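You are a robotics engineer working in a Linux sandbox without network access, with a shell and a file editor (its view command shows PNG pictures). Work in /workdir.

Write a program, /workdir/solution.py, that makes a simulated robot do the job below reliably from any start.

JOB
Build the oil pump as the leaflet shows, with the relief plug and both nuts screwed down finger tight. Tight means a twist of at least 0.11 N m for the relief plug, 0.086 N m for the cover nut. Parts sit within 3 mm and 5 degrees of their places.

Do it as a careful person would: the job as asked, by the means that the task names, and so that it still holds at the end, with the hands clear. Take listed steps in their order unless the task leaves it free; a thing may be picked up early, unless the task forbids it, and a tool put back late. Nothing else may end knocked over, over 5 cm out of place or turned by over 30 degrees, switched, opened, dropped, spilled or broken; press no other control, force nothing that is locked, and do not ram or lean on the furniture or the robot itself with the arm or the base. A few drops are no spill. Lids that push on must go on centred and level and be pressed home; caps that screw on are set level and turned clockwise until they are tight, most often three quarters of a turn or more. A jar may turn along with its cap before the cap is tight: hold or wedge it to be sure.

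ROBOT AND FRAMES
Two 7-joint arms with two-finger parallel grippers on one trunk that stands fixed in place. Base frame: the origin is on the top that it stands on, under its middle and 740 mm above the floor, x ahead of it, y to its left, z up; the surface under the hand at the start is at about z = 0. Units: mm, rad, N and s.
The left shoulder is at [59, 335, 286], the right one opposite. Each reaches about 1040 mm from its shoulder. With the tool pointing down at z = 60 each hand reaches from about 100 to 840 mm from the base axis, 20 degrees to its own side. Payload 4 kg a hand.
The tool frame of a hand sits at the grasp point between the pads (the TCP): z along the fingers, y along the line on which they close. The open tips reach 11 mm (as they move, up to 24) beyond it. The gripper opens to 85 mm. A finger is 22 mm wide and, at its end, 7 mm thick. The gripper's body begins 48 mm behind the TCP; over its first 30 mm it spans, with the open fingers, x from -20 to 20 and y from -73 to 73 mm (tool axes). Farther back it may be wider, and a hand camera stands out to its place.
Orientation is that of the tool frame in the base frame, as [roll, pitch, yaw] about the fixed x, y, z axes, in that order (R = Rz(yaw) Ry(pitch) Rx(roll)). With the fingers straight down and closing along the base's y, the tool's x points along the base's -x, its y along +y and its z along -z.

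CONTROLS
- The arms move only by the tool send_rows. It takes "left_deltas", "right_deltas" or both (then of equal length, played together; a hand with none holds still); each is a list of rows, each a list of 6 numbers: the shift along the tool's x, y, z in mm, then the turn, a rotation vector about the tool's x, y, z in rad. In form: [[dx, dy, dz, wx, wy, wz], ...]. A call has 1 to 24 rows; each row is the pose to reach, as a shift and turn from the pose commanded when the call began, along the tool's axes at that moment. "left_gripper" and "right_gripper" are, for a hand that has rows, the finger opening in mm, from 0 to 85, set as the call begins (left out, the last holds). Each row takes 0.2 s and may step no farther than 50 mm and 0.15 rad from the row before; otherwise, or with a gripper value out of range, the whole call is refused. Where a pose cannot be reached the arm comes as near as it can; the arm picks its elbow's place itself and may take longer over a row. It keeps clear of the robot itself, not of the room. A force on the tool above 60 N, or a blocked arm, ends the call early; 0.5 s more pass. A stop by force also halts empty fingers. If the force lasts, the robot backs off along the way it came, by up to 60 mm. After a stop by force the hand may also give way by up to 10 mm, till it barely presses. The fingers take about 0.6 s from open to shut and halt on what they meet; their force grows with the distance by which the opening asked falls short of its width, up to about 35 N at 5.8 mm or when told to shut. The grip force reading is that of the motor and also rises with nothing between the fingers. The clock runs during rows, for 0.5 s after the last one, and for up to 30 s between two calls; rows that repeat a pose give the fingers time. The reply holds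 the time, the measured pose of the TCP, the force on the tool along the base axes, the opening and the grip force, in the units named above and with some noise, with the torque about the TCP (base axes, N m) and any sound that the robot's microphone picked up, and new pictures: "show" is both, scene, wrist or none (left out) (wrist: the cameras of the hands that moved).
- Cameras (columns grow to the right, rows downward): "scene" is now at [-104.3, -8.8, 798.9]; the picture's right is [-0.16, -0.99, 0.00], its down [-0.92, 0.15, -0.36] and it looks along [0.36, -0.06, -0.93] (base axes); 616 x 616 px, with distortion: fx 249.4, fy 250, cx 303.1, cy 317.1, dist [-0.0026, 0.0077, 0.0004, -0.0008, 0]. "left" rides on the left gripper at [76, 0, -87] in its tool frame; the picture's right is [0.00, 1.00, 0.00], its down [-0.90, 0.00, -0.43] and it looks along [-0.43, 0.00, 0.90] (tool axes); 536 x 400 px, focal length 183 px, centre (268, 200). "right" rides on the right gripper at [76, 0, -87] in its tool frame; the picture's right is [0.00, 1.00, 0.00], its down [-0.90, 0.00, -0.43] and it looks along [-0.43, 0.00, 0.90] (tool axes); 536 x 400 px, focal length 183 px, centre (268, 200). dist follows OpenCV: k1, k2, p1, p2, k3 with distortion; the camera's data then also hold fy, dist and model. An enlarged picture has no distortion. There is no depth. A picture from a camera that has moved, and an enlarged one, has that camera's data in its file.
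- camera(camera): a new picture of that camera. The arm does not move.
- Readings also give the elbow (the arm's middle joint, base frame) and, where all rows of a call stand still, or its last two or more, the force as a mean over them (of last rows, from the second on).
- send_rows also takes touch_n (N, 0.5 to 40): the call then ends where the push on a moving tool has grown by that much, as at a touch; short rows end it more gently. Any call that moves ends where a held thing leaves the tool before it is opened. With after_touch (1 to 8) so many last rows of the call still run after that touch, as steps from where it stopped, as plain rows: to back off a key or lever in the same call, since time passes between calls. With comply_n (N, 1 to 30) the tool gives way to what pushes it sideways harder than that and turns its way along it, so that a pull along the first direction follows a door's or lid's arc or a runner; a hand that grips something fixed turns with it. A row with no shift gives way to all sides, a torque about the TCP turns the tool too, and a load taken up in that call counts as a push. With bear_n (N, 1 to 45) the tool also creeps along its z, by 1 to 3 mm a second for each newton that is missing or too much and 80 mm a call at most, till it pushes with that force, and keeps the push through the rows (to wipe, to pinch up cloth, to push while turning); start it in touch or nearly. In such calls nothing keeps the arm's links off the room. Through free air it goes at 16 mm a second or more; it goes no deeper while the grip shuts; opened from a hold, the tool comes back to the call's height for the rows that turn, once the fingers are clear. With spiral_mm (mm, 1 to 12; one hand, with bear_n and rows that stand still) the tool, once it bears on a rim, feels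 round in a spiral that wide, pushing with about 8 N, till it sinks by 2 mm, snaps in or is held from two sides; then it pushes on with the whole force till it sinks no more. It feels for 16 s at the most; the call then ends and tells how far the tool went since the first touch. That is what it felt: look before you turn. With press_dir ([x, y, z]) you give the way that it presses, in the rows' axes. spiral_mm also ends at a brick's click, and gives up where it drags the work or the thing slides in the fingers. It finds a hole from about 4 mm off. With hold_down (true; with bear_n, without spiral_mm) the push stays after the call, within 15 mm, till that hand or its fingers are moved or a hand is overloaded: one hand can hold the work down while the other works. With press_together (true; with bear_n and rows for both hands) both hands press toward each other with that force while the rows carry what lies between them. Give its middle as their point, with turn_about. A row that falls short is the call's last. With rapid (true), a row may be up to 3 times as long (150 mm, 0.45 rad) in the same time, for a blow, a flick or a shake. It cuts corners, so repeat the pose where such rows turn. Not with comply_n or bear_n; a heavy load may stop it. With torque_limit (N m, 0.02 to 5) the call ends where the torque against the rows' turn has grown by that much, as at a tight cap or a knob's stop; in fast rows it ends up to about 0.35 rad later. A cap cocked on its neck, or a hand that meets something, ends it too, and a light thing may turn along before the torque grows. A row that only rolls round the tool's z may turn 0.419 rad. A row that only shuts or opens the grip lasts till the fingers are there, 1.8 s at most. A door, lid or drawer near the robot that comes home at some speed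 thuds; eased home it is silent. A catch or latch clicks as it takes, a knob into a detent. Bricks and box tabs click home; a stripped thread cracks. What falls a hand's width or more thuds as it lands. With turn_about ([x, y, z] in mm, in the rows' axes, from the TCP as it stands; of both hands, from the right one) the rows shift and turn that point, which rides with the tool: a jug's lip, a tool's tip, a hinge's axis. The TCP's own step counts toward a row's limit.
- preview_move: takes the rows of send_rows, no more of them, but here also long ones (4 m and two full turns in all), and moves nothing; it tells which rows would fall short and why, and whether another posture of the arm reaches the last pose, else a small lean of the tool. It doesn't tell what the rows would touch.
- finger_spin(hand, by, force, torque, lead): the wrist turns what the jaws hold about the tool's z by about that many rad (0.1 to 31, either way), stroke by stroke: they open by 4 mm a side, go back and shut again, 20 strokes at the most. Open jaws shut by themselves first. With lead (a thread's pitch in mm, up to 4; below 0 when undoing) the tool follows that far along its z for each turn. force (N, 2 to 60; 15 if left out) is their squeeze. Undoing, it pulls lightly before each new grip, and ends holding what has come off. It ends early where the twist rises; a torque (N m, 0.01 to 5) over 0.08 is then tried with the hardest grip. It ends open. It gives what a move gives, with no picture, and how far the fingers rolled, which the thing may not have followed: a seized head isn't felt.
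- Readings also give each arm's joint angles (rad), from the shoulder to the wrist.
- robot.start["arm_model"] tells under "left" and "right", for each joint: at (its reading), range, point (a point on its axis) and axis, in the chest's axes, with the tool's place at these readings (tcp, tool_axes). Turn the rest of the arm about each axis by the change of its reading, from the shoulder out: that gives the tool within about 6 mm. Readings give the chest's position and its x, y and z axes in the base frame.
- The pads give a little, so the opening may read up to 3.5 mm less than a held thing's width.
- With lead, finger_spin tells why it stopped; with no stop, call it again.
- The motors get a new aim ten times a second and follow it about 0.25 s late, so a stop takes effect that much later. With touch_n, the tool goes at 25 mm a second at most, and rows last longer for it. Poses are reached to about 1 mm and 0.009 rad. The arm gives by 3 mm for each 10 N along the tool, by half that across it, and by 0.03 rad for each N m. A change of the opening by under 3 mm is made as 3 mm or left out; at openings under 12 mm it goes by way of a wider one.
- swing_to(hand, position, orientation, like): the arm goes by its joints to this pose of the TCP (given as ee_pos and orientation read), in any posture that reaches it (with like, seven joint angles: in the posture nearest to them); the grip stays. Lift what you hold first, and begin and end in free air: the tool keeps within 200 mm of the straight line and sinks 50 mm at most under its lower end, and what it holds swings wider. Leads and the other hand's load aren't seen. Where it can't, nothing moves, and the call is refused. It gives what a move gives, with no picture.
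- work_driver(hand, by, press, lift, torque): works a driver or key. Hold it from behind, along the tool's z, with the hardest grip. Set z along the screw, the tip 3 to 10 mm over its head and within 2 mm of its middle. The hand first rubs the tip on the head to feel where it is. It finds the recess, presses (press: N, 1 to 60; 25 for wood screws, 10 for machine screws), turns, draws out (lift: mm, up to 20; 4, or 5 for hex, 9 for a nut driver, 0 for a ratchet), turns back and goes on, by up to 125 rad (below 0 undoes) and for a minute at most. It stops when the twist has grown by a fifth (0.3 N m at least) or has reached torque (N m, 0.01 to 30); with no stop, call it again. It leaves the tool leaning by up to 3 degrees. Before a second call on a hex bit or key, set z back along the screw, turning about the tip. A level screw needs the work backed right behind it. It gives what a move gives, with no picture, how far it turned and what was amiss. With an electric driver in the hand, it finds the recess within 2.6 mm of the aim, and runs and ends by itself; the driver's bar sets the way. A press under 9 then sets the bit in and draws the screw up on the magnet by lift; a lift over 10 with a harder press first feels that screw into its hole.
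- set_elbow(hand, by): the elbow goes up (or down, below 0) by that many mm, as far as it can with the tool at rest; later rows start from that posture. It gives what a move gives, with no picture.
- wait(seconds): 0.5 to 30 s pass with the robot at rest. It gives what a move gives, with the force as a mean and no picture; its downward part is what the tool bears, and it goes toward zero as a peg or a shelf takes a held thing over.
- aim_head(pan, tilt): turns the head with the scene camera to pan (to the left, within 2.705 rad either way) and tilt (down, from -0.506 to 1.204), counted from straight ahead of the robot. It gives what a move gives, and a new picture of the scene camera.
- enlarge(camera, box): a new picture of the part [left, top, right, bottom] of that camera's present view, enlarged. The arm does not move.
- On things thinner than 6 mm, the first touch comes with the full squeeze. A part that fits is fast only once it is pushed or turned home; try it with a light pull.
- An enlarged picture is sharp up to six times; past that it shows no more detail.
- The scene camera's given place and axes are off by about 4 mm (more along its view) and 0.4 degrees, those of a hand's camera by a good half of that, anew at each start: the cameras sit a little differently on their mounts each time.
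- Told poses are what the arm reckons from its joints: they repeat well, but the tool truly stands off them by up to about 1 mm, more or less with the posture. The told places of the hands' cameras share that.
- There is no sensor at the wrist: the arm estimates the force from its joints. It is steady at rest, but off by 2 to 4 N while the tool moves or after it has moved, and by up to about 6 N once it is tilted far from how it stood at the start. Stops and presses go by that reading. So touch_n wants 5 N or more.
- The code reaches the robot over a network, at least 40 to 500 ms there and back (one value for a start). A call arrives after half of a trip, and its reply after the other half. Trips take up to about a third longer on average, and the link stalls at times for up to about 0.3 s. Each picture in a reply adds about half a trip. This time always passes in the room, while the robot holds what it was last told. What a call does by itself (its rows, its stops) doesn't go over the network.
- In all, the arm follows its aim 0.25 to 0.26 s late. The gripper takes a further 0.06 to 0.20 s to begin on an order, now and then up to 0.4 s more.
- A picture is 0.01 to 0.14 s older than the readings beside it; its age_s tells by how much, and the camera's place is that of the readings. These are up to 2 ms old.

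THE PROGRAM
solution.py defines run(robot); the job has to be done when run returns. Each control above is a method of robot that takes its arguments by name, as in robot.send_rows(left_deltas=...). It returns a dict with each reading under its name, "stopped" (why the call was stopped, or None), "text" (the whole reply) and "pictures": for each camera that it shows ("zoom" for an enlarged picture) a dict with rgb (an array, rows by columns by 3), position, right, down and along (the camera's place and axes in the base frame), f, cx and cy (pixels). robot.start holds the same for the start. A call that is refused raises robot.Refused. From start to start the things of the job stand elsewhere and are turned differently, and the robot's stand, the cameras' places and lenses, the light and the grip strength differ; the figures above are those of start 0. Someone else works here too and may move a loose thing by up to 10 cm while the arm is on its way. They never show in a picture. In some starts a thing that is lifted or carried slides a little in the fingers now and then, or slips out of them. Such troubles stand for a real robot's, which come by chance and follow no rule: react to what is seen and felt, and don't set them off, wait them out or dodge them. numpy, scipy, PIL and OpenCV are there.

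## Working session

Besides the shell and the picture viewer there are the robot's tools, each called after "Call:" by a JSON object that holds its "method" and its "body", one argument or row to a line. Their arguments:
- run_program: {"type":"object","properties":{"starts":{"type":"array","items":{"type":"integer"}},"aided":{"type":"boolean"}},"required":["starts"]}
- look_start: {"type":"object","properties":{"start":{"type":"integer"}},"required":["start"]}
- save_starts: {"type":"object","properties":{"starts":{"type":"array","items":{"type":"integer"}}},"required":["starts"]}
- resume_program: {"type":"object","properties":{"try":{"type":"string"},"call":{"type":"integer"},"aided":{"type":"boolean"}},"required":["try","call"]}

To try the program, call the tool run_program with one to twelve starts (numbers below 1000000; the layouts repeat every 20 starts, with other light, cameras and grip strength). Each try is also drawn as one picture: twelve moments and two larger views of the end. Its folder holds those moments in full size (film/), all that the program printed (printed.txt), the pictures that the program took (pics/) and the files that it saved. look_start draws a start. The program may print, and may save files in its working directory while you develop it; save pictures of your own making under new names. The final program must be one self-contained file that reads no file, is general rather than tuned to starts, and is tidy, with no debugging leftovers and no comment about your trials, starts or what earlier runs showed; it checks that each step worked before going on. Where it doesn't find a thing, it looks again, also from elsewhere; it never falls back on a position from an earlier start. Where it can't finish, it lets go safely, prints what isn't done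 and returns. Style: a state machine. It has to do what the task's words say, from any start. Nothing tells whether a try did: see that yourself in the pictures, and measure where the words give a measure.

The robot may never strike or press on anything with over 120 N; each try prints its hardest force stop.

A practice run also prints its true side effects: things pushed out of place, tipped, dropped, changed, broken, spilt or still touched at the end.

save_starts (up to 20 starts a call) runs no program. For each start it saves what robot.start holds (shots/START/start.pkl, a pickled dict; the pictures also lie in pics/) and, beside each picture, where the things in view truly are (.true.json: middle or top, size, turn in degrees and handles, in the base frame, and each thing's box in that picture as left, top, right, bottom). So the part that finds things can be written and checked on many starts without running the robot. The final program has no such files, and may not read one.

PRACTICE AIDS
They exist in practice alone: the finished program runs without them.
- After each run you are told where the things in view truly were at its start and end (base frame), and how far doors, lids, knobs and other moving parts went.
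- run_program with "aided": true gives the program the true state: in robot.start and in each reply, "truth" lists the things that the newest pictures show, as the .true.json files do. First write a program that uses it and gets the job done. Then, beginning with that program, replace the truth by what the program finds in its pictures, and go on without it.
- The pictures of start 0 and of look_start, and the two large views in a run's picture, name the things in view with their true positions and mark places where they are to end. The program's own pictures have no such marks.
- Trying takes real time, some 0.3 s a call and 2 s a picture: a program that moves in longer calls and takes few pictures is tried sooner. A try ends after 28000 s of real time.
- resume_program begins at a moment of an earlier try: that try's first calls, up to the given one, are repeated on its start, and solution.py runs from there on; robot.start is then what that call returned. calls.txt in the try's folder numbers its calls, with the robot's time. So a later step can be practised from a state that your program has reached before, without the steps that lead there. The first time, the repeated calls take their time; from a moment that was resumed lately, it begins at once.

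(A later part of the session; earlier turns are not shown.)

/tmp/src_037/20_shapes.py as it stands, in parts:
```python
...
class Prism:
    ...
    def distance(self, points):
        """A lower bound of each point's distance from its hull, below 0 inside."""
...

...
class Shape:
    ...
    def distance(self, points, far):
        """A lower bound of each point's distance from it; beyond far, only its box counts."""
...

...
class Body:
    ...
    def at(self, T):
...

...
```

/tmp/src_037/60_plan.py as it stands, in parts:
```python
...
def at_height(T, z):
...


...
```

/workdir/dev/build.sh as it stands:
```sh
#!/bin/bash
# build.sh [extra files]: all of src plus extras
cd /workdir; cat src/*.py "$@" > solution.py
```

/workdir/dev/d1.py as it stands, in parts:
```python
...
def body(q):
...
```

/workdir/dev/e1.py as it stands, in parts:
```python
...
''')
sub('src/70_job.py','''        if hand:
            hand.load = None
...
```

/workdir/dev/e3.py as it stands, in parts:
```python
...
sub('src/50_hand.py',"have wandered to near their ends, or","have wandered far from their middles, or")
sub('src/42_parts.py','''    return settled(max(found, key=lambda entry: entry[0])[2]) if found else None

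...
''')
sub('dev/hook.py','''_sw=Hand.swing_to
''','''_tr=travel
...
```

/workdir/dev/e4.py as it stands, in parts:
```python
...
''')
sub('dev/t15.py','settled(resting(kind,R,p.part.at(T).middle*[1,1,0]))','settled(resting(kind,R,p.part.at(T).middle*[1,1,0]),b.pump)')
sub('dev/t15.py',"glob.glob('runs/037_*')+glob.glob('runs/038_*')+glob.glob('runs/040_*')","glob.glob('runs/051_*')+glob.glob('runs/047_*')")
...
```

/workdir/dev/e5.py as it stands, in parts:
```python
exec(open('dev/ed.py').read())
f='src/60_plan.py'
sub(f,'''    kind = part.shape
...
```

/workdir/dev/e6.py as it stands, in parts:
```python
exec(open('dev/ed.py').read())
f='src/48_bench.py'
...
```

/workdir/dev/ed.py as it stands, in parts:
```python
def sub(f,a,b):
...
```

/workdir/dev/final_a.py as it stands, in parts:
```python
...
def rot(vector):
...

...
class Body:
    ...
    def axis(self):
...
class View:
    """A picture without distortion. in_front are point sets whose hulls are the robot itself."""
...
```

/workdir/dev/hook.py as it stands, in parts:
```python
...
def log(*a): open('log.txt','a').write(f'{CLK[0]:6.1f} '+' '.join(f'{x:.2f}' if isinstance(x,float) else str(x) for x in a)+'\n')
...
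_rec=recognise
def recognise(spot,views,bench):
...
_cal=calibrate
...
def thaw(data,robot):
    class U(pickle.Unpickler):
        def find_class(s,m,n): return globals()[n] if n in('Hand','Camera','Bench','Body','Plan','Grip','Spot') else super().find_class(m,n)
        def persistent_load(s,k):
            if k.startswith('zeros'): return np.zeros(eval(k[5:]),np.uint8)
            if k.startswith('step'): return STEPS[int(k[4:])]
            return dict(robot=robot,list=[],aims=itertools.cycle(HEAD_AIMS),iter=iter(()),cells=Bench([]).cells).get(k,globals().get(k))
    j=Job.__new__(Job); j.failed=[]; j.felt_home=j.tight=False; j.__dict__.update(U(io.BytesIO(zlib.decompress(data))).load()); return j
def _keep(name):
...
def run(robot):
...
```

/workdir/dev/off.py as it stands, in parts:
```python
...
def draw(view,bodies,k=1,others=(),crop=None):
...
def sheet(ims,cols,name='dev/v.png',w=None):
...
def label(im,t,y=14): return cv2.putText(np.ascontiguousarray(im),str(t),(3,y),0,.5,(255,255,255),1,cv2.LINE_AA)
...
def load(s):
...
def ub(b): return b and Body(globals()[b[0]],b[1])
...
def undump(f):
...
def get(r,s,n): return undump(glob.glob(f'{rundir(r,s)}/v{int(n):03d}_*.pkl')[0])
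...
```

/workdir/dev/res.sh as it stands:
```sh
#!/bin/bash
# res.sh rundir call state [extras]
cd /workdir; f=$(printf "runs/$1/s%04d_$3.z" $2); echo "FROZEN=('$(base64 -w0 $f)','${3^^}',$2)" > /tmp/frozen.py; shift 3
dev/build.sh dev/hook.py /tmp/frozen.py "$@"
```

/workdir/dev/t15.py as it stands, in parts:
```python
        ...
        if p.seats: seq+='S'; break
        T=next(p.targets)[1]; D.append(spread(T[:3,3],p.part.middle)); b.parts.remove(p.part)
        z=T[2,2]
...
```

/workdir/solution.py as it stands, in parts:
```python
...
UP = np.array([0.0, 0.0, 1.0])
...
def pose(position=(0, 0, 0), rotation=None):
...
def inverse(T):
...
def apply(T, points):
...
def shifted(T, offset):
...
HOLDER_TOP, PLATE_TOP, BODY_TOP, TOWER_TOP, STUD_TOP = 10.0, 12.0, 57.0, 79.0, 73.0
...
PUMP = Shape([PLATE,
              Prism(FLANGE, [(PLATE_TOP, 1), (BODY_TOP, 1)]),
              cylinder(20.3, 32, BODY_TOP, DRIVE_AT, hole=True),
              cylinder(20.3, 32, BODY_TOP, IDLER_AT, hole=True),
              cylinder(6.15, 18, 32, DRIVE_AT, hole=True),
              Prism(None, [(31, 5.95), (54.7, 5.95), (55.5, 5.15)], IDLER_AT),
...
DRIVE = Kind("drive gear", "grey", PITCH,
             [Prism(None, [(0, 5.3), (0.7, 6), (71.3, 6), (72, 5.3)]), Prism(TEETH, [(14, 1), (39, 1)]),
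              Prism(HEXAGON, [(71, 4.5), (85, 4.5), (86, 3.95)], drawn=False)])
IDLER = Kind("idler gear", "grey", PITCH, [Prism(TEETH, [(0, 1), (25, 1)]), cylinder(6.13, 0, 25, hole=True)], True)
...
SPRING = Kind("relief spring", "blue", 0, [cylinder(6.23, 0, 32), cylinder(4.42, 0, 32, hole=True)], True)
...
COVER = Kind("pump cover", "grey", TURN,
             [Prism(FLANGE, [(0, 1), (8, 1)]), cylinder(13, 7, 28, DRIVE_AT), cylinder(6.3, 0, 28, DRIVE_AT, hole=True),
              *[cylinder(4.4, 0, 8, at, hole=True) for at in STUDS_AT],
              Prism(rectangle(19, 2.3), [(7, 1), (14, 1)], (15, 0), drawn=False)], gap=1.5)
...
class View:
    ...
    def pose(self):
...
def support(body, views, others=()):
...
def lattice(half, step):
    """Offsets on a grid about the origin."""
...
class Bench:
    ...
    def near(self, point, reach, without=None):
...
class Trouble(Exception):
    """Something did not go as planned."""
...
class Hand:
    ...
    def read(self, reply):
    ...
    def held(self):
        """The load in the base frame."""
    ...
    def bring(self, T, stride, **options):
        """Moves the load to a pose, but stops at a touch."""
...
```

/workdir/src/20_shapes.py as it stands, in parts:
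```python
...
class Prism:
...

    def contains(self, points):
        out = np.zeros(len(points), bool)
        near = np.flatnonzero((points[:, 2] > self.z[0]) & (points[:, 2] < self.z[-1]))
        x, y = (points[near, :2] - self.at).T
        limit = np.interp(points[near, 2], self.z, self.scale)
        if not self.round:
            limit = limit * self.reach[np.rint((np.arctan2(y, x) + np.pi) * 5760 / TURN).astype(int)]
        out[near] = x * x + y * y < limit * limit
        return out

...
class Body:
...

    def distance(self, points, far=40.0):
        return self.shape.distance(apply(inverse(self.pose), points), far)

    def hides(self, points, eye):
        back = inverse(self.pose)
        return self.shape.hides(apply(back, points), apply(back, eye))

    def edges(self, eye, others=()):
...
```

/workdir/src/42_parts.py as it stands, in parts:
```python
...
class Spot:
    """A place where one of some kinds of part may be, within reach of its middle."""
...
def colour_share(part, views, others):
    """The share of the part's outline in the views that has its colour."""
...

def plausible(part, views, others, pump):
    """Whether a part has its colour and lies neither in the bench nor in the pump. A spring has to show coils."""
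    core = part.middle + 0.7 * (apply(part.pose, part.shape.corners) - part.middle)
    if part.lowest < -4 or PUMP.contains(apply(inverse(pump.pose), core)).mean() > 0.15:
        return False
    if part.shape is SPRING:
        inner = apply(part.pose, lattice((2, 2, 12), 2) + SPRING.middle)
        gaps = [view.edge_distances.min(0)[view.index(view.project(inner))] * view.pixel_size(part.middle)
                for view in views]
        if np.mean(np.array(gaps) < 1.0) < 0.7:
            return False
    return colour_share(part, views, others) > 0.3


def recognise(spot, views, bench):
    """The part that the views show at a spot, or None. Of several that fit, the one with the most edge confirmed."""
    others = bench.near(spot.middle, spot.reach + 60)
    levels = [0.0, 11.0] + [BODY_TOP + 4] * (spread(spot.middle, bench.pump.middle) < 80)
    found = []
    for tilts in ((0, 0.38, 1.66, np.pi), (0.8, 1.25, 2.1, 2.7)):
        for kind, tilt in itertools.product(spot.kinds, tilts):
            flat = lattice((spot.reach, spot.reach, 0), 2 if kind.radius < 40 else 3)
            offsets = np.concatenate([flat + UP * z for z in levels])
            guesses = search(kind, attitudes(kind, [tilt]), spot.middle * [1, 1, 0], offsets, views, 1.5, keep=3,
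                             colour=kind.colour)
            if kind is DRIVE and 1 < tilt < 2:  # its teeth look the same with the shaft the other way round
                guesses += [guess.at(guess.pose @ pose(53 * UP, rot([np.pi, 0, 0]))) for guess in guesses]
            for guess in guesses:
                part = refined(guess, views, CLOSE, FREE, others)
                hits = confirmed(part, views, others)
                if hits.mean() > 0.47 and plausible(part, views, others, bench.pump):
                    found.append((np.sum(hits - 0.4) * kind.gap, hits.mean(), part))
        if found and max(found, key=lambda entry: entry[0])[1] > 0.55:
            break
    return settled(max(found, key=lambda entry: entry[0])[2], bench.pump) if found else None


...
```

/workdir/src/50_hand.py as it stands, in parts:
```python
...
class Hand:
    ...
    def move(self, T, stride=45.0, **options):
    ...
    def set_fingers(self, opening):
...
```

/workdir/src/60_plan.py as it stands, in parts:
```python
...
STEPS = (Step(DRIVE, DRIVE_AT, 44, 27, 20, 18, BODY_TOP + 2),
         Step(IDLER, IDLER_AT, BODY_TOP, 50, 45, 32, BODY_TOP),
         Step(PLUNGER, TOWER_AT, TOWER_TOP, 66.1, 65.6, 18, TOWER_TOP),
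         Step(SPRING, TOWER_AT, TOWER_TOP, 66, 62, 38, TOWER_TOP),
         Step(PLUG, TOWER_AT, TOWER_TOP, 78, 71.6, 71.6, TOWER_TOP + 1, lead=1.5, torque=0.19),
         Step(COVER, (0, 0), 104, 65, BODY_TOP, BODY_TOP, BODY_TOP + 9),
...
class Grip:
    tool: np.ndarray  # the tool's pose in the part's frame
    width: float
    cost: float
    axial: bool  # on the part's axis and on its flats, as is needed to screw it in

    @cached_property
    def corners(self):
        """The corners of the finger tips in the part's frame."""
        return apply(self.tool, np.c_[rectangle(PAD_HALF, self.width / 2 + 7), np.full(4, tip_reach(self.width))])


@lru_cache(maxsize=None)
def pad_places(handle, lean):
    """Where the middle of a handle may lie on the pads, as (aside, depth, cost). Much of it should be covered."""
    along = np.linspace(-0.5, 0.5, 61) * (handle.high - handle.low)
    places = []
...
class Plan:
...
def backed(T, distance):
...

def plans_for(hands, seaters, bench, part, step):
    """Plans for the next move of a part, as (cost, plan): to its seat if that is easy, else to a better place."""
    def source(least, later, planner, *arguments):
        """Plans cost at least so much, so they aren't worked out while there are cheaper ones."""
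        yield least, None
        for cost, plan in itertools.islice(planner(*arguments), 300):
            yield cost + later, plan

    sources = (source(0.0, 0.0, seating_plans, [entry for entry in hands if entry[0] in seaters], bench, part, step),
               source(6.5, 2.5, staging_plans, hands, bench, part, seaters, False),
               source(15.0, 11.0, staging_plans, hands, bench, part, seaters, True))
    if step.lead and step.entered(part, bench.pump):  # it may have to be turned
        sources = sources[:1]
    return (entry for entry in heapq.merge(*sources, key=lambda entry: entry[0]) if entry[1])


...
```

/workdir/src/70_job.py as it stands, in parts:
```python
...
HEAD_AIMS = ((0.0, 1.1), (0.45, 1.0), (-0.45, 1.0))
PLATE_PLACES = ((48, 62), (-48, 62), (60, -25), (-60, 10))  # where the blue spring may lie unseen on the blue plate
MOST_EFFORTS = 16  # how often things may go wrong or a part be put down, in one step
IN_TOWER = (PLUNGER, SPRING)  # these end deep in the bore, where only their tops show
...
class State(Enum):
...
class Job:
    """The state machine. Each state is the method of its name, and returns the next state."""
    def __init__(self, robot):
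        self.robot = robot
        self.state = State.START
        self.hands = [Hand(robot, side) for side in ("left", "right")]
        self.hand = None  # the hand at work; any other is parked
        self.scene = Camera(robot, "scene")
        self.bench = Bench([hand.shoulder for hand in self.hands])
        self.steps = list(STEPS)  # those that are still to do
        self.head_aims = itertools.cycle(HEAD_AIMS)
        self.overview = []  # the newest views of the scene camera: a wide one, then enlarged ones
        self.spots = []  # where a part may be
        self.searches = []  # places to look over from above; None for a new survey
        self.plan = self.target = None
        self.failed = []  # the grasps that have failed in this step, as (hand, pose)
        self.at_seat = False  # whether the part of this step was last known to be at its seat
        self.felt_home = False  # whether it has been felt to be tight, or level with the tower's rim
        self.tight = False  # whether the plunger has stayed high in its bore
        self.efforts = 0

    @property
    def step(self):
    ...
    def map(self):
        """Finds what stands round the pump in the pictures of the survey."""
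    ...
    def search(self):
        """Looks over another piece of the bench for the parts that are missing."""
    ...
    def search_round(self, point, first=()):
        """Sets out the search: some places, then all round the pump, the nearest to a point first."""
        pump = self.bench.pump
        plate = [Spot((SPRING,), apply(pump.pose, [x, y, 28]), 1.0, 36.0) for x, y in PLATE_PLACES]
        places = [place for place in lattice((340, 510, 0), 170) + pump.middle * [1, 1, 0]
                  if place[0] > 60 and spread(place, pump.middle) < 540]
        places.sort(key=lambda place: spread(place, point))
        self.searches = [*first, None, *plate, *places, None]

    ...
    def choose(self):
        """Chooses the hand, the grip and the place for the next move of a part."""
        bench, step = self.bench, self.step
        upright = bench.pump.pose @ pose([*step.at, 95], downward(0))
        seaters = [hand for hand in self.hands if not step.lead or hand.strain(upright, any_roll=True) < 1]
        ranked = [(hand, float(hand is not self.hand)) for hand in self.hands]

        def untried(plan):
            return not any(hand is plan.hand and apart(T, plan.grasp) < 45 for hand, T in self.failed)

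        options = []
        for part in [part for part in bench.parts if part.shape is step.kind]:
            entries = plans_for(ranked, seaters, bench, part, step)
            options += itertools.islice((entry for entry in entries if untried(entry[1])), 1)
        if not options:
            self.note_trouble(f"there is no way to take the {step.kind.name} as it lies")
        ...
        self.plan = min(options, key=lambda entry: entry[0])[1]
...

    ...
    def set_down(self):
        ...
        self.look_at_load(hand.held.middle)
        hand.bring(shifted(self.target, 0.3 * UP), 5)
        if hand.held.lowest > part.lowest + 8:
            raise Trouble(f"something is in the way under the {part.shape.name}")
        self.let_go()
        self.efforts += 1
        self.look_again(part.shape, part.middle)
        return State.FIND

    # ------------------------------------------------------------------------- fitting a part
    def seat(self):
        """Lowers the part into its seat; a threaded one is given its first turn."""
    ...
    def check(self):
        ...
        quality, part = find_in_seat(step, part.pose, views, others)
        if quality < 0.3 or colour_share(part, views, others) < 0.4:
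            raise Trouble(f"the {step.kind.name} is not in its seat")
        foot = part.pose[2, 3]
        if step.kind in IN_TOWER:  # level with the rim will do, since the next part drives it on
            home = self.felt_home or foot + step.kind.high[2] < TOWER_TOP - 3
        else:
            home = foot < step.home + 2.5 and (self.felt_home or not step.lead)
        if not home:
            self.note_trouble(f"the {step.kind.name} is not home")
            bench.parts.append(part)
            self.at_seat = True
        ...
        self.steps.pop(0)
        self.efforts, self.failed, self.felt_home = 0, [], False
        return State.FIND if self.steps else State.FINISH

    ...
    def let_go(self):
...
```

```bash
cd /workdir && cat > dev/e7.py <<'EOF'
exec(open('dev/ed.py').read())
f='src/20_shapes.py'
sub(f,'''    def contains(self, points):
        out = np.zeros(len(points), bool)
        for prism in self.prisms:
''','''    @cached_property
    def filling(self):
        """Points spread evenly through it."""
        points = self.middle + lattice((self.high - self.low) / 2, self.radius / 15)
        return points[self.contains(points)]

    def contains(self, points):
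        out = np.zeros(len(points), bool)
        for prism in self.prisms:
''')
sub(f,'''    def distance(self, points, far=40.0):
        return self.shape.distance(apply(inverse(self.pose), points), far)
''','''    def distance(self, points, far=40.0):
        return self.shape.distance(apply(inverse(self.pose), points), far)

    def overlap(self, other):
        """The share of it that lies within another body."""
        return float(other.shape.contains(apply(inverse(other.pose) @ self.pose, self.shape.filling)).mean())
''')
f='src/42_parts.py'
sub(f,'''def plausible(part, views, others, pump):
    """Whether a part has its colour and lies neither in the bench nor in the pump. A spring has to show coils."""
    core = part.middle + 0.7 * (apply(part.pose, part.shape.corners) - part.middle)
    if part.lowest < -4 or PUMP.contains(apply(inverse(pump.pose), core)).mean() > 0.15:
''','''def plausible(part, views, others, bench):
    """Whether a part has its colour and lies neither in the bench nor in the pump. A spring has to show coils."""
    if part.lowest < -4 or sum(map(part.overlap, [bench.pump, *bench.seated])) > 0.15:
''')
sub(f,'plausible(part, views, others, bench.pump)','plausible(part, views, others, bench)')
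f='src/60_plan.py'
sub(f,'''def plans_for(hands, seaters, bench, part, step):
    """Plans for the next move of a part, as (cost, plan): to its seat if that is easy, else to a better place."""
''','''def plans_for(hands, seaters, bench, part, step, put_downs):
    """Plans for the next move of a part, as (cost, plan): to its seat if that is easy, else to a better place.

    The more often it has just been put down, the less is to be gained by another place.
    """
''')
sub(f,'''               source(6.5, 2.5, staging_plans, hands, bench, part, seaters, False),
               source(15.0, 11.0, staging_plans, hands, bench, part, seaters, True))
''','''               source(6.5 + 6 * put_downs, 2.5 + 6 * put_downs, staging_plans, hands, bench, part, seaters, False),
               source(15.0 + 9 * put_downs, 11.0 + 9 * put_downs, staging_plans, hands, bench, part, seaters, True))
''')
f='src/70_job.py'
sub(f,'''PLATE_PLACES = ((48, 62), (-48, 62), (60, -25), (-60, 10))  # where the blue spring may lie unseen on the blue plate
''','''# Where a part may lie on the pump without its colour standing out: on the blue plate, or on the body.
HIDEOUTS = ([(SPRING, (x, y, PLATE_TOP + 16)) for x, y in ((48, 62), (-48, 62), (60, -25), (-60, 10))]
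            + [(kind, (x, 0, BODY_TOP + 12)) for kind in (DRIVE, IDLER, SPRING, COVER) for x in (-30, 30)])
''')
sub(f,'''        plate = [Spot((SPRING,), apply(pump.pose, [x, y, 28]), 1.0, 36.0) for x, y in PLATE_PLACES]
''','''        hideouts = [Spot((kind,), apply(pump.pose, place), 1.0, 36.0) for kind, place in HIDEOUTS]
''')
sub(f,'[*first, None, *plate, *places, None]','[*first, None, *hideouts, *places, None]')
sub(f,'''        self.efforts = 0

''','''        self.put_downs = 0  # how often in a row the part has been put down
        self.efforts = 0

''')
sub(f,'plans_for(ranked, seaters, bench, part, step)','plans_for(ranked, seaters, bench, part, step, self.put_downs)')
sub(f,'''        hand.bring(shifted(self.target, 0.3 * UP), 5)
        if hand.held.lowest > part.lowest + 8:
            raise Trouble(f"something is in the way under the {part.shape.name}")
        self.let_go()
        self.efforts += 1
''','''        for _ in range(3):  # the force reading can tell of a touch in free air
            if hand.held.lowest > part.lowest + 4:
                hand.bring(shifted(self.target, 0.3 * UP), 5)
        if hand.held.lowest > part.lowest + 8:
            raise Trouble(f"something is in the way under the {part.shape.name}")
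        self.let_go()
        self.efforts += 1
        self.put_downs += 1
''')
sub(f,'''        if quality < 0.3 or colour_share(part, views, others) < 0.4:
            raise Trouble(f"the {step.kind.name} is not in its seat")
        foot = part.pose[2, 3]
''','''        foot = part.pose[2, 3]
        if step.kind.colour == "grey":  # like the pump, whose own edges make a poor or too deep a fit
            present = quality > 0.5 and foot > step.home - 4
        else:
            present = quality > 0.3 and colour_share(part, views, others) > 0.4
        if not present:
            raise Trouble(f"the {step.kind.name} is not in its seat")
''')
sub(f,'self.efforts, self.failed, self.felt_home = 0, [], False','self.efforts, self.put_downs, self.failed, self.felt_home = 0, 0, [], False')
sub(f,'''        self.efforts += 1

    def use(''','''        self.efforts += 1
        self.put_downs = 0

    def use(''')
sub('dev/hook.py','j.failed=[]; j.felt_home','j.failed=[]; j.put_downs=0; j.felt_home')
sub('dev/t15.py',"        T=next(p.targets)[1];","        j.put_downs+=1; T=next(p.targets)[1];")
EOF
python dev/e7.py && dev/build.sh && awk 'length>120{print FNR": "length}' solution.py
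cat > dev/t22.py <<'EOF'
"""true parts' overlap in the recorded finds; hideout spots on empty and full pumps"""
exec(open('dev/off.py').read())
import json
np.set_printoptions(precision=2,suppress=True,linewidth=200)
if sys.argv[1]=='a':
    worst=[]
    for f in sorted(glob.glob('runs/05[124]_*/v*_rec.pkl')+glob.glob('runs/04[78]_*/v*_rec.pkl')):
        d=pickle.load(open(f,'rb')); p=ub(d['bodies'][0]); x=d['bench']
        if p: worst.append((round(sum(map(p.overlap,[ub(x['pump'])]+[ub(y) for y in x['seated']])),3),p.shape.name,f[5:]))
    print(len(worst),sorted(worst)[-6:])
    # idler on the body: pictures of run 053
    d=undump(glob.glob('runs/054_start246/v064_seat.pkl')[0]); b=d['bench']; c=d['views'][0].camera
    b.parts=[p for p in b.parts if p.shape is not IDLER]
    vs=[]
    for f in sorted(glob.glob('runs/053_start246/pics/*_zoom.json')):
        m=json.load(open(f)); n=int(f.split('/')[-1][:3])
        if 190<n<240: print(n,m['position'],m['f'],end=' | ')
else:
    for dd in sorted(glob.glob('runs/052_*'))[:4]:
        for f in sorted(glob.glob(dd+'/v*_cal.pkl')[1:2]+glob.glob(dd+'/v*_seat.pkl')[:2]):
            d=undump(f); b=d['bench']; k=d.get('step',-1)
            if k>=0: b.seated.append(d['bodies'][0].at(at_height(d['bodies'][0].pose,STEPS[k].home)))
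            out=[]; t=time.time()
            for kind,place in HIDEOUTS[4:]:
                if kind in [s.shape for s in b.seated]: continue
                p=recognise(Spot((kind,),apply(b.pump.pose,place),1.0,36.0),d['views'][:3],b)
                out.append(p and (kind.name,apply(inverse(b.pump.pose),p.middle),round(support(p,d['views'][:3],b.near(p.middle,90)),2)))
            print(f[5:],k,out,round(time.time()-t),flush=True)
EOF
(timeout 560 python dev/t22.py a > /tmp/a0.txt 2>&1 & timeout 560 python dev/t22.py b > /tmp/a1.txt 2>&1; wait; cat /tmp/a0.txt; echo; cat /tmp/a1.txt)
```

```text
574 [(0.0, 'relief spring', '054_start243/v123_rec.pkl'), (0.0, 'relief spring', '054_start246/v037_rec.pkl'), (0.0, 'relief spring', '054_start249/v034_rec.pkl'), (0.015, 'pump cover', '051_start202/v105_rec.pkl'), (0.165, 'relief spring', '048_start183/v068_rec.pkl'), (0.206, 'relief spring', '048_start183/v071_rec.pkl')]
202 [304.8, 208.0, 311.4] 903.9 | 205 [261.1, 42.7, 311.2] 903.9 | 208 [467.4, 335.4, 170.0] 981.1 | 223 [238.2, 47.5, 275.6] 1092.8 | 227 [135.5, 152.0, 274.8] 1092.8 | 236 [201.2, 115.1, 297.1] 311.5 | 
052_start220/v012_cal.pkl -1 [None, None, None, None, None, None, None, None] 60
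052_start220/v069_seat.pkl 6 [] 0
052_start220/v073_seat.pkl 7 [] 0
052_start221/v012_cal.pkl -1 [None, None, None, None, None, None, None, None] 61
052_start221/v069_seat.pkl 3 [None, None] 7
052_start221/v073_seat.pkl 4 [None, ('pump cover', array([ 8.44,  1.73, 79.62]), 0.23)] 6
052_start224/v012_cal.pkl -1 [None, None, None, None, None, None, None, None] 58
052_start224/v069_seat.pkl 3 [None, None] 7
052_start224/v072_seat.pkl 4 [None, None] 7
052_start225/v012_cal.pkl -1 [None, None, None, None, None, None, None, None] 62
052_start225/v052_seat.pkl 1 [None, None, None, None] 13
052_start225/v079_seat.pkl 4 [None, None] 6
```

```bash
cd /workdir && grep -E "spot (68|71|7[0-9]) |TROUBLE|plan .*spring|DRAG rel" runs/048_start183/log.txt | cut -c1-160; cat > dev/t23.py <<'EOF'
exec(open('dev/off.py').read())
import json
np.set_printoptions(precision=2,suppress=True,linewidth=200)
ims=[]
for n in (68,71):
    d=get(48,183,n); p=d['bodies'][0]; b=d['bench']
    print(apply(inverse(b.pump.pose),p.middle),p.axis@b.pump.pose[:3,:3],p.lowest,p.overlap(b.pump),[p.overlap(s) for s in b.seated])
    ims+=[draw(v,[p],1,crop=(p.middle,45,300)) for v in d['views'][:2]]
d=undump(glob.glob('runs/054_start246/v064_seat.pkl')[0]); b=d['bench']; c=d['views'][0].camera
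b.parts=[p for p in b.parts if p.shape is not IDLER]
vs=[]
for n in (223,227):
    f=f'runs/053_start246/pics/{n}_zoom'; m=json.load(open(f+'.json')); m['rgb']=cv2.imread(f+'.png')[...,::-1]
    vs.append(View(m,c))
for x in (-30,30):
    p=recognise(Spot((IDLER,),apply(b.pump.pose,(x,0,69)),1.0,36.0),vs,b); print(p and (p.middle,p.axis,support(p,vs,b.near(p.middle,80))))
    if p: q=p
ims+=[draw(v,[q] if 'q' in globals() else [],1,crop=(np.array([210.,125,70]),60,300)) for v in vs]
sheet(ims,3)
EOF
python dev/t23.py
```

```text
 393.4 DRAG relief spring right
 439.6 DRAG relief spring right
 481.3   spot 68 spring [ 341.18 -109.52   18.52] 2.00 -> spring [ 337.22 -100.36   16.57] t89 0.50
 481.3 DRAG relief spring right
 529.2   spot 71 spring [ 358.44 -112.61   16.57] 2.00 -> spring [ 361.39 -120.34   16.45] t89 0.53
 529.2 DRAG relief spring left
 577.5   spot 74 spring [ 357.77 -106.81   16.45] 2.00 -> spring [ 356.8  -101.44   18.36] t90 0.57
 577.5   plan right STAGE spring [ 356.8  -101.44   18.36] t90 lean 45.47 w 13 27.00 tips 5.39
 619.4   spot 79 spring [500. -40.  16.] 2.00 -> spring [500.08 -39.78  16.  ] t0 0.87
 619.4   plan right seat spring [500.08 -39.78  16.  ] t0 lean 0.00 w 13 27.00 tips 20.00
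 895.6 TROUBLE grasp Trouble('the cover nut is not where it was')
[-69.76  37.59  16.57] [0.95 0.3  0.02] 10.0 0.16452991452991453 [0.0, 0.0, 0.0]
[-49.79  61.77  16.45] [0.95 0.31 0.01] 10.0 0.20584045584045585 [0.0, 0.0, 0.0]
(array([220.92, 125.47,  70.04]), array([ 0., -0.,  1.]), 0.7786633641365707)
(array([220.92, 125.47,  70.04]), array([ 0., -0.,  1.]), 0.7783188940850475)
```

View /workdir/dev/v.png

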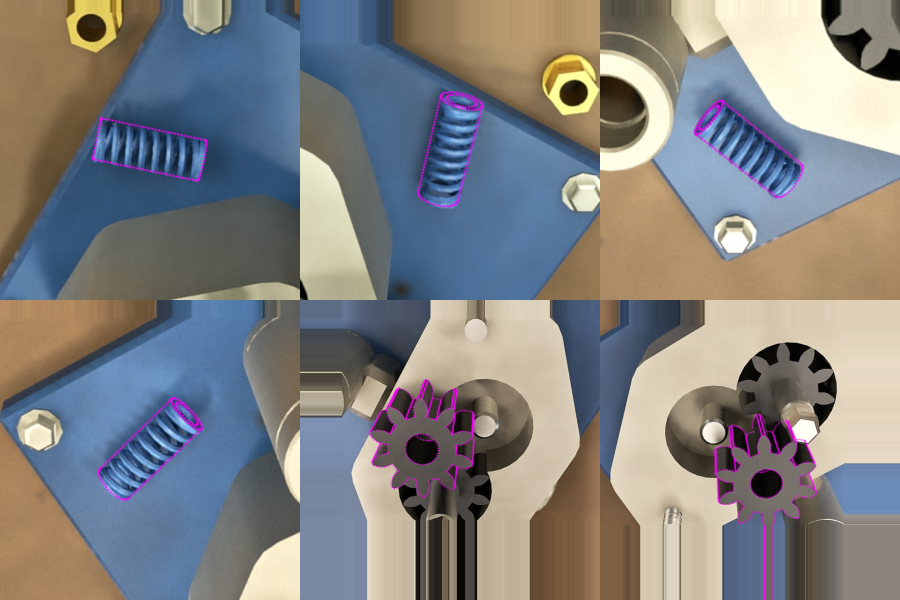

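```bash
cd /workdir && sed -i 's/\[bench.pump, \*bench.seated\])) > 0.15:/[bench.pump, *bench.seated])) > 0.3:/' src/42_parts.py && grep -n "overlap" src/*.py; ls runs/054_start246/*.z | xargs -n1 basename | tr '\n' ' '; cat > dev/x_idler.py <<'EOF'

def experiment(j):
    h=j.hand; b=j.bench
    T=at_height(h.held.pose,66); T[:2,3]=[221,124]
    h.move(at_height(T,80)@inverse(h.load.pose),8,rest=2); h.bring(at_height(T,57.3),4)
    j.let_go(); j.at_seat=True; j.state=State.RECOVER
    j.steps=j.steps[:1]; j.run()
EOF
c=$(ls runs/054_start246/*_seat.z | sed -n 2p | sed 's/.*\/s0*\([0-9]*\)_.*/\1/'); echo; echo $c; dev/res.sh 054_start246 $c seat dev/x_idler.py
```

```text
src/20_shapes.py:192:    def overlap(self, other):
src/42_parts.py:69:    if part.lowest < -4 or sum(map(part.overlap, [bench.pump, *bench.seated])) > 0.3:
s0046_find.z s0058_find.z s0068_find.z s0078_find.z s0088_find.z s0097_find.z s0108_find.z s0120_find.z s0132_find.z s0136_find.z s0146_choose.z s0146_find.z s0154_seat.z s0168_check.z s0175_choose.z s0175_find.z s0181_find.z s0186_find.z s0195_choose.z s0195_find.z s0202_seat.z s0208_check.z s0215_choose.z s0215_find.z s0222_seat.z s0237_check.z s0244_choose.z s0244_find.z s0255_seat.z s0261_check.z s0268_choose.z s0268_find.z s0275_seat.z s0283_screw.z s0290_check.z s0297_choose.z s0297_find.z s0308_check.z s0316_choose.z s0316_find.z s0323_seat.z s0331_screw.z s0341_check.z s0348_choose.z s0348_find.z s0355_set_down.z s0359_find.z s0370_choose.z s0370_find.z s0383_seat.z s0391_screw.z s0400_check.z 
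202
```

Call:
{"method": "resume_program", "body": {
  "try": "054_start246",
  "call": 202
}}

```text
start 246: the program ran to its end; ended at 606 s after 98 calls; force stops 0; side effects: none; picture: runs/055_start246/film.png
truly, at the start (base frame, mm): drive gear middle [330.0, 391.0, 43.0], turned -72.0 degrees; idler gear middle [395.0, 358.0, 13.0], turned 90.0 degrees; relief plunger middle [124.0, 72.0, 10.0], turned -37.0 degrees; relief spring middle [107.0, 186.0, 16.0], turned -52.0 degrees; pump cover middle [387.0, 231.0, 14.0], turned -61.0 degrees; relief plug middle [273.0, -147.0, 11.0], turned 70.0 degrees; cover nut middle [157.0, -210.0, 6.0], turned -74.0 degrees; engine oil bottle middle [570.0, 650.0, 112.0], turned -82.0 degrees; oil filter middle [580.0, 530.0, 55.0], turned -90.0 degrees; leaflet middle [430.0, -88.0, 133.0], turned -83.0 degrees; copper grease can middle [570.0, 880.0, 108.0], turned -105.0 degrees; relief valve holder middle [167.0, -68.0, 11.0], turned -83.0 degrees
truly, at the end (base frame, mm): drive gear middle [200.0, 147.0, 61.0], turned -131.0 degrees; idler gear middle [200.0, 113.0, 45.0], turned 5.0 degrees; relief plunger middle [124.0, 72.0, 10.0], turned -37.0 degrees; relief spring middle [107.0, 186.0, 16.0], turned -52.0 degrees; pump cover middle [387.0, 231.0, 14.0], turned -61.0 degrees; relief plug middle [273.0, -147.0, 11.0], turned 70.0 degrees; cover nut middle [157.0, -210.0, 6.0], turned -74.0 degrees
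Trouble: the idler gear is not in its seat
The pump is built.
clock 606 views 28 real 256
```

```bash
cd /workdir && grep -E "spot |plan |in seat" runs/055_start246/log.txt | cut -c1-150; dev/res.sh 054_start246 308 check
```

```text
 438.5   in seat 0 0.23 [ 0.31 -0.09  2.64] turn [ 0.29 -0.12  5.95] colour 0.76
 491.0   spot 10 gear [ 55.64 529.94  25.  ] 0.45 -> None 
 530.7   spot 15 gear [ 356.04 -494.12   25.  ] 0.12 -> None 
 561.0   spot 21 gear [200.15 160.86  69.  ] 1.00 -> gear [222.63 124.3   68.92] t0 0.83
 561.0   plan right seat gear [222.63 124.3   68.92] t0 lean 0.00 w 38.40 52.40 tips 15.00
 597.5   in seat 26 0.81 [ 0.36  0.74 -0.95] turn [-0.08  0.19  0.11] colour 1.00
```

Call:
{"method": "resume_program", "body": {
  "try": "054_start246",
  "call": 308
}}

```text
start 246: the program ran to its end; ended at 1196 s after 146 calls; force stops 0; side effects: none; picture: runs/056_start246/film.png
truly, at the start (base frame, mm): drive gear middle [330.0, 391.0, 43.0], turned -72.0 degrees; idler gear middle [395.0, 358.0, 13.0], turned 90.0 degrees; relief plunger middle [124.0, 72.0, 10.0], turned -37.0 degrees; relief spring middle [107.0, 186.0, 16.0], turned -52.0 degrees; pump cover middle [387.0, 231.0, 14.0], turned -61.0 degrees; relief plug middle [273.0, -147.0, 11.0], turned 70.0 degrees; cover nut middle [157.0, -210.0, 6.0], turned -74.0 degrees; engine oil bottle middle [570.0, 650.0, 112.0], turned -82.0 degrees; oil filter middle [580.0, 530.0, 55.0], turned -90.0 degrees; leaflet middle [430.0, -88.0, 133.0], turned -83.0 degrees; copper grease can middle [570.0, 880.0, 108.0], turned -105.0 degrees; relief valve holder middle [167.0, -68.0, 11.0], turned -83.0 degrees
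truly, at the end (base frame, mm): drive gear middle [200.0, 147.0, 61.0], turned -132.0 degrees; idler gear middle [200.0, 113.0, 45.0], turned 40.0 degrees; pump cover middle [200.0, 130.0, 71.0], turned -89.0 degrees; relief plug middle [286.0, -191.0, 11.0], turned -44.0 degrees; cover nut middle [224.0, 78.0, 71.0], turned -55.0 degrees; cover nut middle [176.0, 182.0, 71.0], turned -146.0 degrees
Trouble: the pump cover is not in its seat
The pump is built.
clock 1196 views 23 real 1064
```

```bash
cd /workdir; grep -E "spot |plan |in seat|TROUBLE" runs/056_start246/log.txt | cut -c1-150; ls runs/056_start246/film runs/056_start246/pics | head -40; head -3 runs/056_start246/calls.txt
```

```text
 591.5   in seat 0 0.73 [ 0.26 -0.11 -8.34] turn [-0.16 -0.01  0.  ] colour 1.00
 591.5 TROUBLE check Trouble('the pump cover is not in its seat')
 631.1   spot 3 cover [383.84 232.88   8.  ] 0.94 -> cover [386.84 231.6   14.  ] t0 0.79
 631.1   plan left seat cover [386.84 231.6   14.  ] t0 lean 0.00 w 26 40.00 tips 11.50
 674.2   in seat 8 0.88 [-0.07  0.06 -0.79] turn [0.12 0.19 0.63] colour 1.00
 674.2   plan left seat nut [ 157.84 -209.59    6.  ] t0 lean 0.00 w 13.10 27.10 tips 3.35
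 900.1   in seat 12 0.87 [ 0.15  0.05 -0.29] turn [  0.19   0.15 -10.39] colour 1.00
 900.1   plan left STAGE nut [89.13 18.44  6.  ] t0 lean 30.00 w 13.10 27.10 tips 3.12
 941.0   spot 16 nut [260.   0.   6.] 2.00 -> nut [261.82  -0.59   6.  ] t0 0.74
 941.0   plan right seat nut [261.82  -0.59   6.  ] t0 lean 0.00 w 13.10 27.10 tips 3.35
1184.3   in seat 21 0.86 [ 0.16 -0.16 -0.96] turn [-0.26  0.07 49.24] colour 0.89
runs/056_start246/film:
00_401s.png
01_448s.png
02_478s.png
03_532s.png
04_592s.png
05_659s.png
06_695s.png
07_801s.png
08_912s.png
09_1017s.png
10_1080s.png
11_1196s.png

runs/056_start246/pics:
355_zoom.json
355_zoom.png
360_zoom.json
360_zoom.png
368_zoom.json
368_zoom.png
371_zoom.json
371_zoom.png
376_zoom.json
376_zoom.png
379_zoom.json
379_zoom.png
382_zoom.json
382_zoom.png
387_zoom.json
387_zoom.png
401_zoom.json
401_zoom.png
405_zoom.json
405_zoom.png
408_zoom.json
408_zoom.png
414_zoom.json
414_zoom.png
438_zoom.json
1 1.2 s send_rows
2 2.1 s send_rows
3 15.2 s swing_to
```

View /workdir/runs/056_start246/film.png

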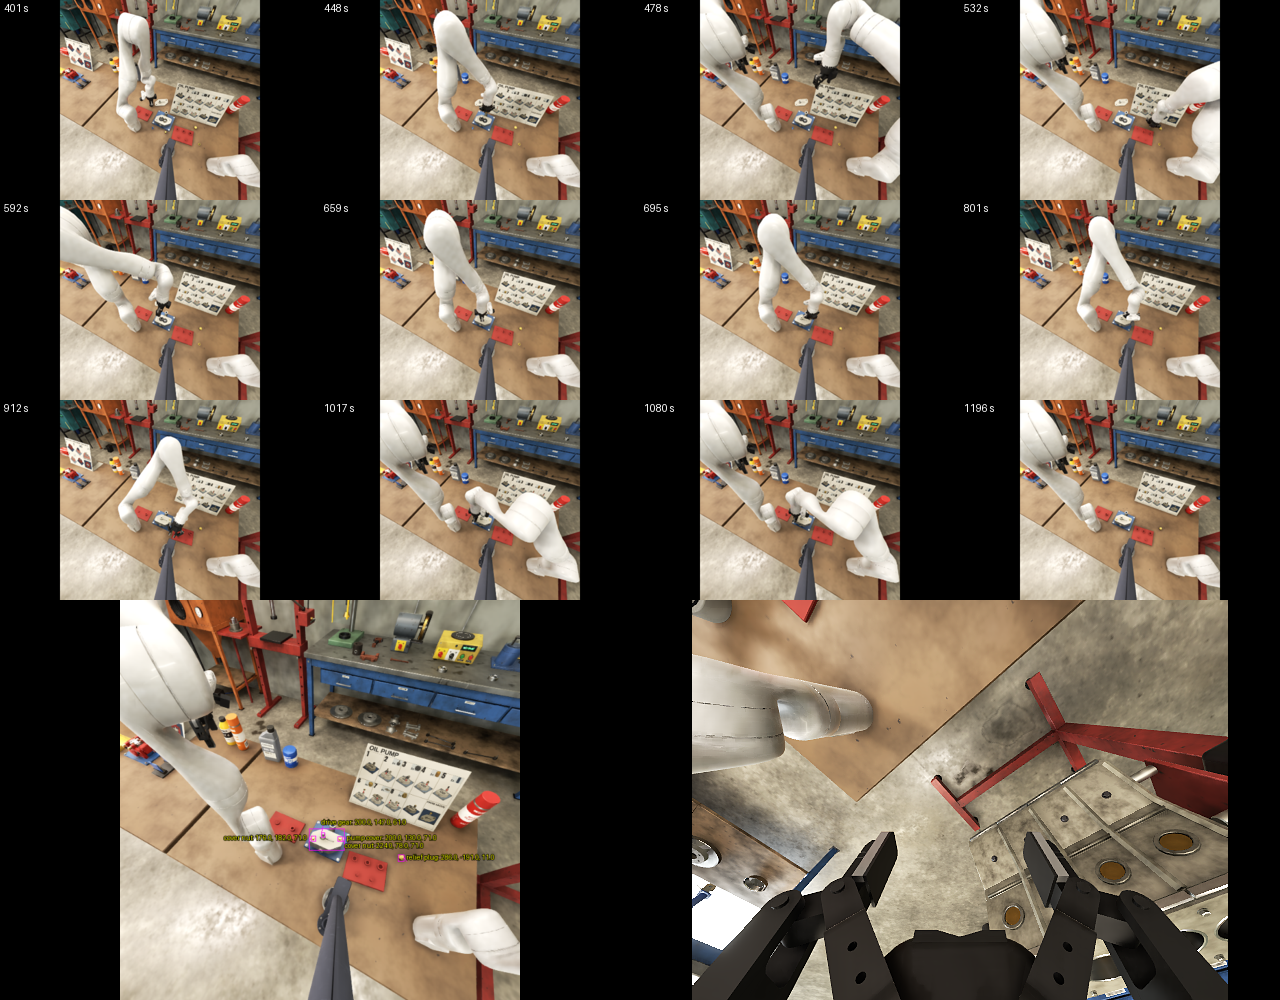

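```bash
cd /workdir && python - <<'EOF'
import glob,re,collections
C=collections.Counter(); N=collections.Counter()
for f in sorted(glob.glob('runs/04[0-9]_*/log.txt')+glob.glob('runs/05[1-4]*/log.txt')):
    L=open(f).read().splitlines()
    for i,l in enumerate(L):
        m=re.search(r'^\s*[\d.]+ CARRY (\w+ \w+)',l)
        if m: kind=m[1]; N[kind]+=1
        if 'TROUBLE' in l and ('left the' in l):
            C[kind]+=1
            if kind in('pump cover','idler gear','drive gear'):
                foot=next((re.search(r'foot (\[[^]]*\])',x)[1] for x in L[i::-1] if 'foot [' in x),'')
                nxt=next((x for x in L[i:] if ' plan ' in x),'')
                print(f[5:-8],kind,foot,'=>',re.sub(r' +',' ',nxt)[8:90])
print(C,N)
EOF
```

```text
047_start161 pump cover [-284.96  118.52   55.03] => lan left seat cover [427.61 238.71 14. ] t0 lean 0.00 w 26 40.00 tips 11.50
048_start189 drive gear [  0.75 133.44 104.79] => lan left seat gear [334.89 230.5 43. ] t0 lean 15.00 w 12 26.00 tips 42.53
051_start202 pump cover [-45.95 106.84 134.6 ] => lan right seat cover [420.82 -80.88 21.41] t9 lean 8.83 w 26 40.00 tips 11.50
051_start206 drive gear [-179.14   85.95   45.76] => lan right STAGE gear [257.34 346.64 19.79] t90 lean 31.28 w 12 26.00 tips 50.75
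052_start237 pump cover [-146.85  124.33   83.77] => lan left seat cover [444.87 304.43 14. ] t0 lean 0.00 w 26 40.00 tips 11.50
054_start246 pump cover [-35.34  67.05 130.16] => lan left seat nut [ 157.84 -209.59 6. ] t0 lean 0.00 w 13.10 27.10 tips 3.35
Counter({'cover nut': 10, 'relief plug': 10, 'relief plunger': 5, 'pump cover': 4, 'drive gear': 2, 'relief spring': 2}) Counter({'cover nut': 189, 'relief plug': 101, 'relief plunger': 96, 'relief spring': 70, 'drive gear': 63, 'pump cover': 62, 'idler gear': 58})
```

```bash
cd /workdir && cat > dev/x_cover.py <<'EOF'

def experiment(j):
    drops=list(DROPS); seat=Job.seat
    def dropping(self):
        if self.step.kind is not COVER or not drops: return seat(self)
        h=self.hand; x,y,z,turn=drops.pop(0)
        T=self.bench.pump.pose@pose([x,y,z],rot(UP*turn))
        h.move(at_height(h.held.pose,z)@inverse(h.load.pose),10); h.move(T@inverse(h.load.pose),10,rest=2)
        h.set_fingers(50); h.robot.wait(seconds=1.0); h.move(backed(h.aim,20),10); h.set_fingers(0); self.efforts=0
        log('DROPPED',x,y,z,turn); raise Trouble('dropped on purpose')
    Job.seat=dropping
    j.steps=[j.steps[0],STEPS[5]]; j.state=State.SEAT; j.run()
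EOF
echo "DROPS=[(-20,45,130,0.2),(25,15,130,-0.2),(5,-20,125,0.1),(8,6,122,0.0)]" > /tmp/d.py; dev/res.sh 054_start246 202 seat /tmp/d.py dev/x_cover.py
```

```text
(no output)
```

Call:
{"method": "resume_program", "body": {
  "try": "054_start246",
  "call": 202
}}

```text
start 246: the program ran to its end; ended at 1011 s after 324 calls; force stops 0; side effects: none; picture: runs/057_start246/film.png
truly, at the start (base frame, mm): drive gear middle [330.0, 391.0, 43.0], turned -72.0 degrees; idler gear middle [395.0, 358.0, 13.0], turned 90.0 degrees; relief plunger middle [124.0, 72.0, 10.0], turned -37.0 degrees; relief spring middle [107.0, 186.0, 16.0], turned -52.0 degrees; pump cover middle [387.0, 231.0, 14.0], turned -61.0 degrees; relief plug middle [273.0, -147.0, 11.0], turned 70.0 degrees; cover nut middle [157.0, -210.0, 6.0], turned -74.0 degrees; engine oil bottle middle [570.0, 650.0, 112.0], turned -82.0 degrees; oil filter middle [580.0, 530.0, 55.0], turned -90.0 degrees; leaflet middle [430.0, -88.0, 133.0], turned -83.0 degrees; copper grease can middle [570.0, 880.0, 108.0], turned -105.0 degrees; relief valve holder middle [167.0, -68.0, 11.0], turned -83.0 degrees
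truly, at the end (base frame, mm): drive gear middle [200.0, 147.0, 61.0], turned -131.0 degrees; idler gear middle [200.0, 113.0, 45.0], turned 41.0 degrees; relief plunger middle [124.0, 72.0, 10.0], turned -37.0 degrees; relief spring middle [107.0, 186.0, 16.0], turned -52.0 degrees; pump cover middle [354.0, 247.0, 12.0], turned -52.0 degrees; relief plug middle [273.0, -147.0, 11.0], turned 70.0 degrees; cover nut middle [157.0, -210.0, 6.0], turned -74.0 degrees
Trouble: dropped on purpose
Trouble: the pump cover is not in its seat
Trouble: there is no way to take the pump cover as it lies
Trouble: there is no way to take the pump cover as it lies
Trouble: there is no way to take the pump cover as it lies
Trouble: there is no way to take the pump cover as it lies
Trouble: there is no way to take the pump cover as it lies
Trouble: there is no way to take the pump cover as it lies
Trouble: there is no way to take the pump cover as it lies
Trouble: there is no way to take the pump cover as it lies
Trouble: there is no way to take the pump cover as it lies
Trouble: there is no way to take the pump cover as it lies
Trouble: there is no way to take the pump cover as it lies
Trouble: there is no way to take the pump cover as it lies
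Trouble: there is no way to take the pump cover as it lies
Trouble: there is no way to take the pump cover as it lies
Trouble: there is no way to take the pump cover as it lies
Not done: pump cover.
clock 1011 views 52 real 733
```

```bash
cd /workdir && grep -E "spot |DROPPED|in seat|TROUBLE" runs/057_start246/log.txt | cut -c1-150 | head -12; cat > dev/t24.py <<'EOF'
exec(open('dev/off.py').read())
np.set_printoptions(precision=2,suppress=True,linewidth=200)
fs=sorted(glob.glob(sys.argv[1]+'/v*_rec.pkl'))
ims=[]
for f in [fs[int(k)] for k in sys.argv[2:]]:
    d=undump(f); p=d['bodies'][0]
    ims+=[label(draw(v,[p] if p else [],1),f[-12:-8]) for v in d['views'][:3]]
sheet(ims,3,w=400)
EOF
python dev/t24.py runs/057_start246 0 -1
```

```text
 421.3   in seat 1 0.73 [-0.02 -0.27 -1.08] turn [ 0.08 -0.07  0.46] colour 1.00
 442.2 DROPPED -20 45 130 0.20
 466.0   in seat 4 0.69 [ 0.3  -0.11 -8.41] turn [-0.23 -0.    0.01] colour 1.00
 466.0 TROUBLE check Trouble('the pump cover is not in its seat')
 504.8   spot 7 cover [363.35 245.68   8.  ] 0.99 -> cover [354.95 245.43  12.95] t168 0.50
 536.2   spot 10 cover [368.95 245.43  12.95] 2.00 -> cover [354.03 247.32  12.45] t164 0.82
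 571.5   spot 13 cover [368.03 247.32  12.45] 2.00 -> cover [354.08 247.31  12.45] t164 0.79
 606.9   spot 16 cover [368.08 247.31  12.45] 2.00 -> cover [354.26 247.08  12.51] t165 0.82
 642.3   spot 19 cover [368.26 247.08  12.51] 2.00 -> cover [354.72 247.07  12.62] t166 0.77
 677.6   spot 22 cover [368.72 247.07  12.62] 2.00 -> cover [354.54 247.39  12.57] t165 0.76
 712.9   spot 25 cover [368.54 247.39  12.57] 2.00 -> cover [354.16 247.21  12.49] t165 0.83
 748.9   spot 28 cover [368.16 247.21  12.49] 2.00 -> cover [354.14 247.04  12.53] t165 0.81
```

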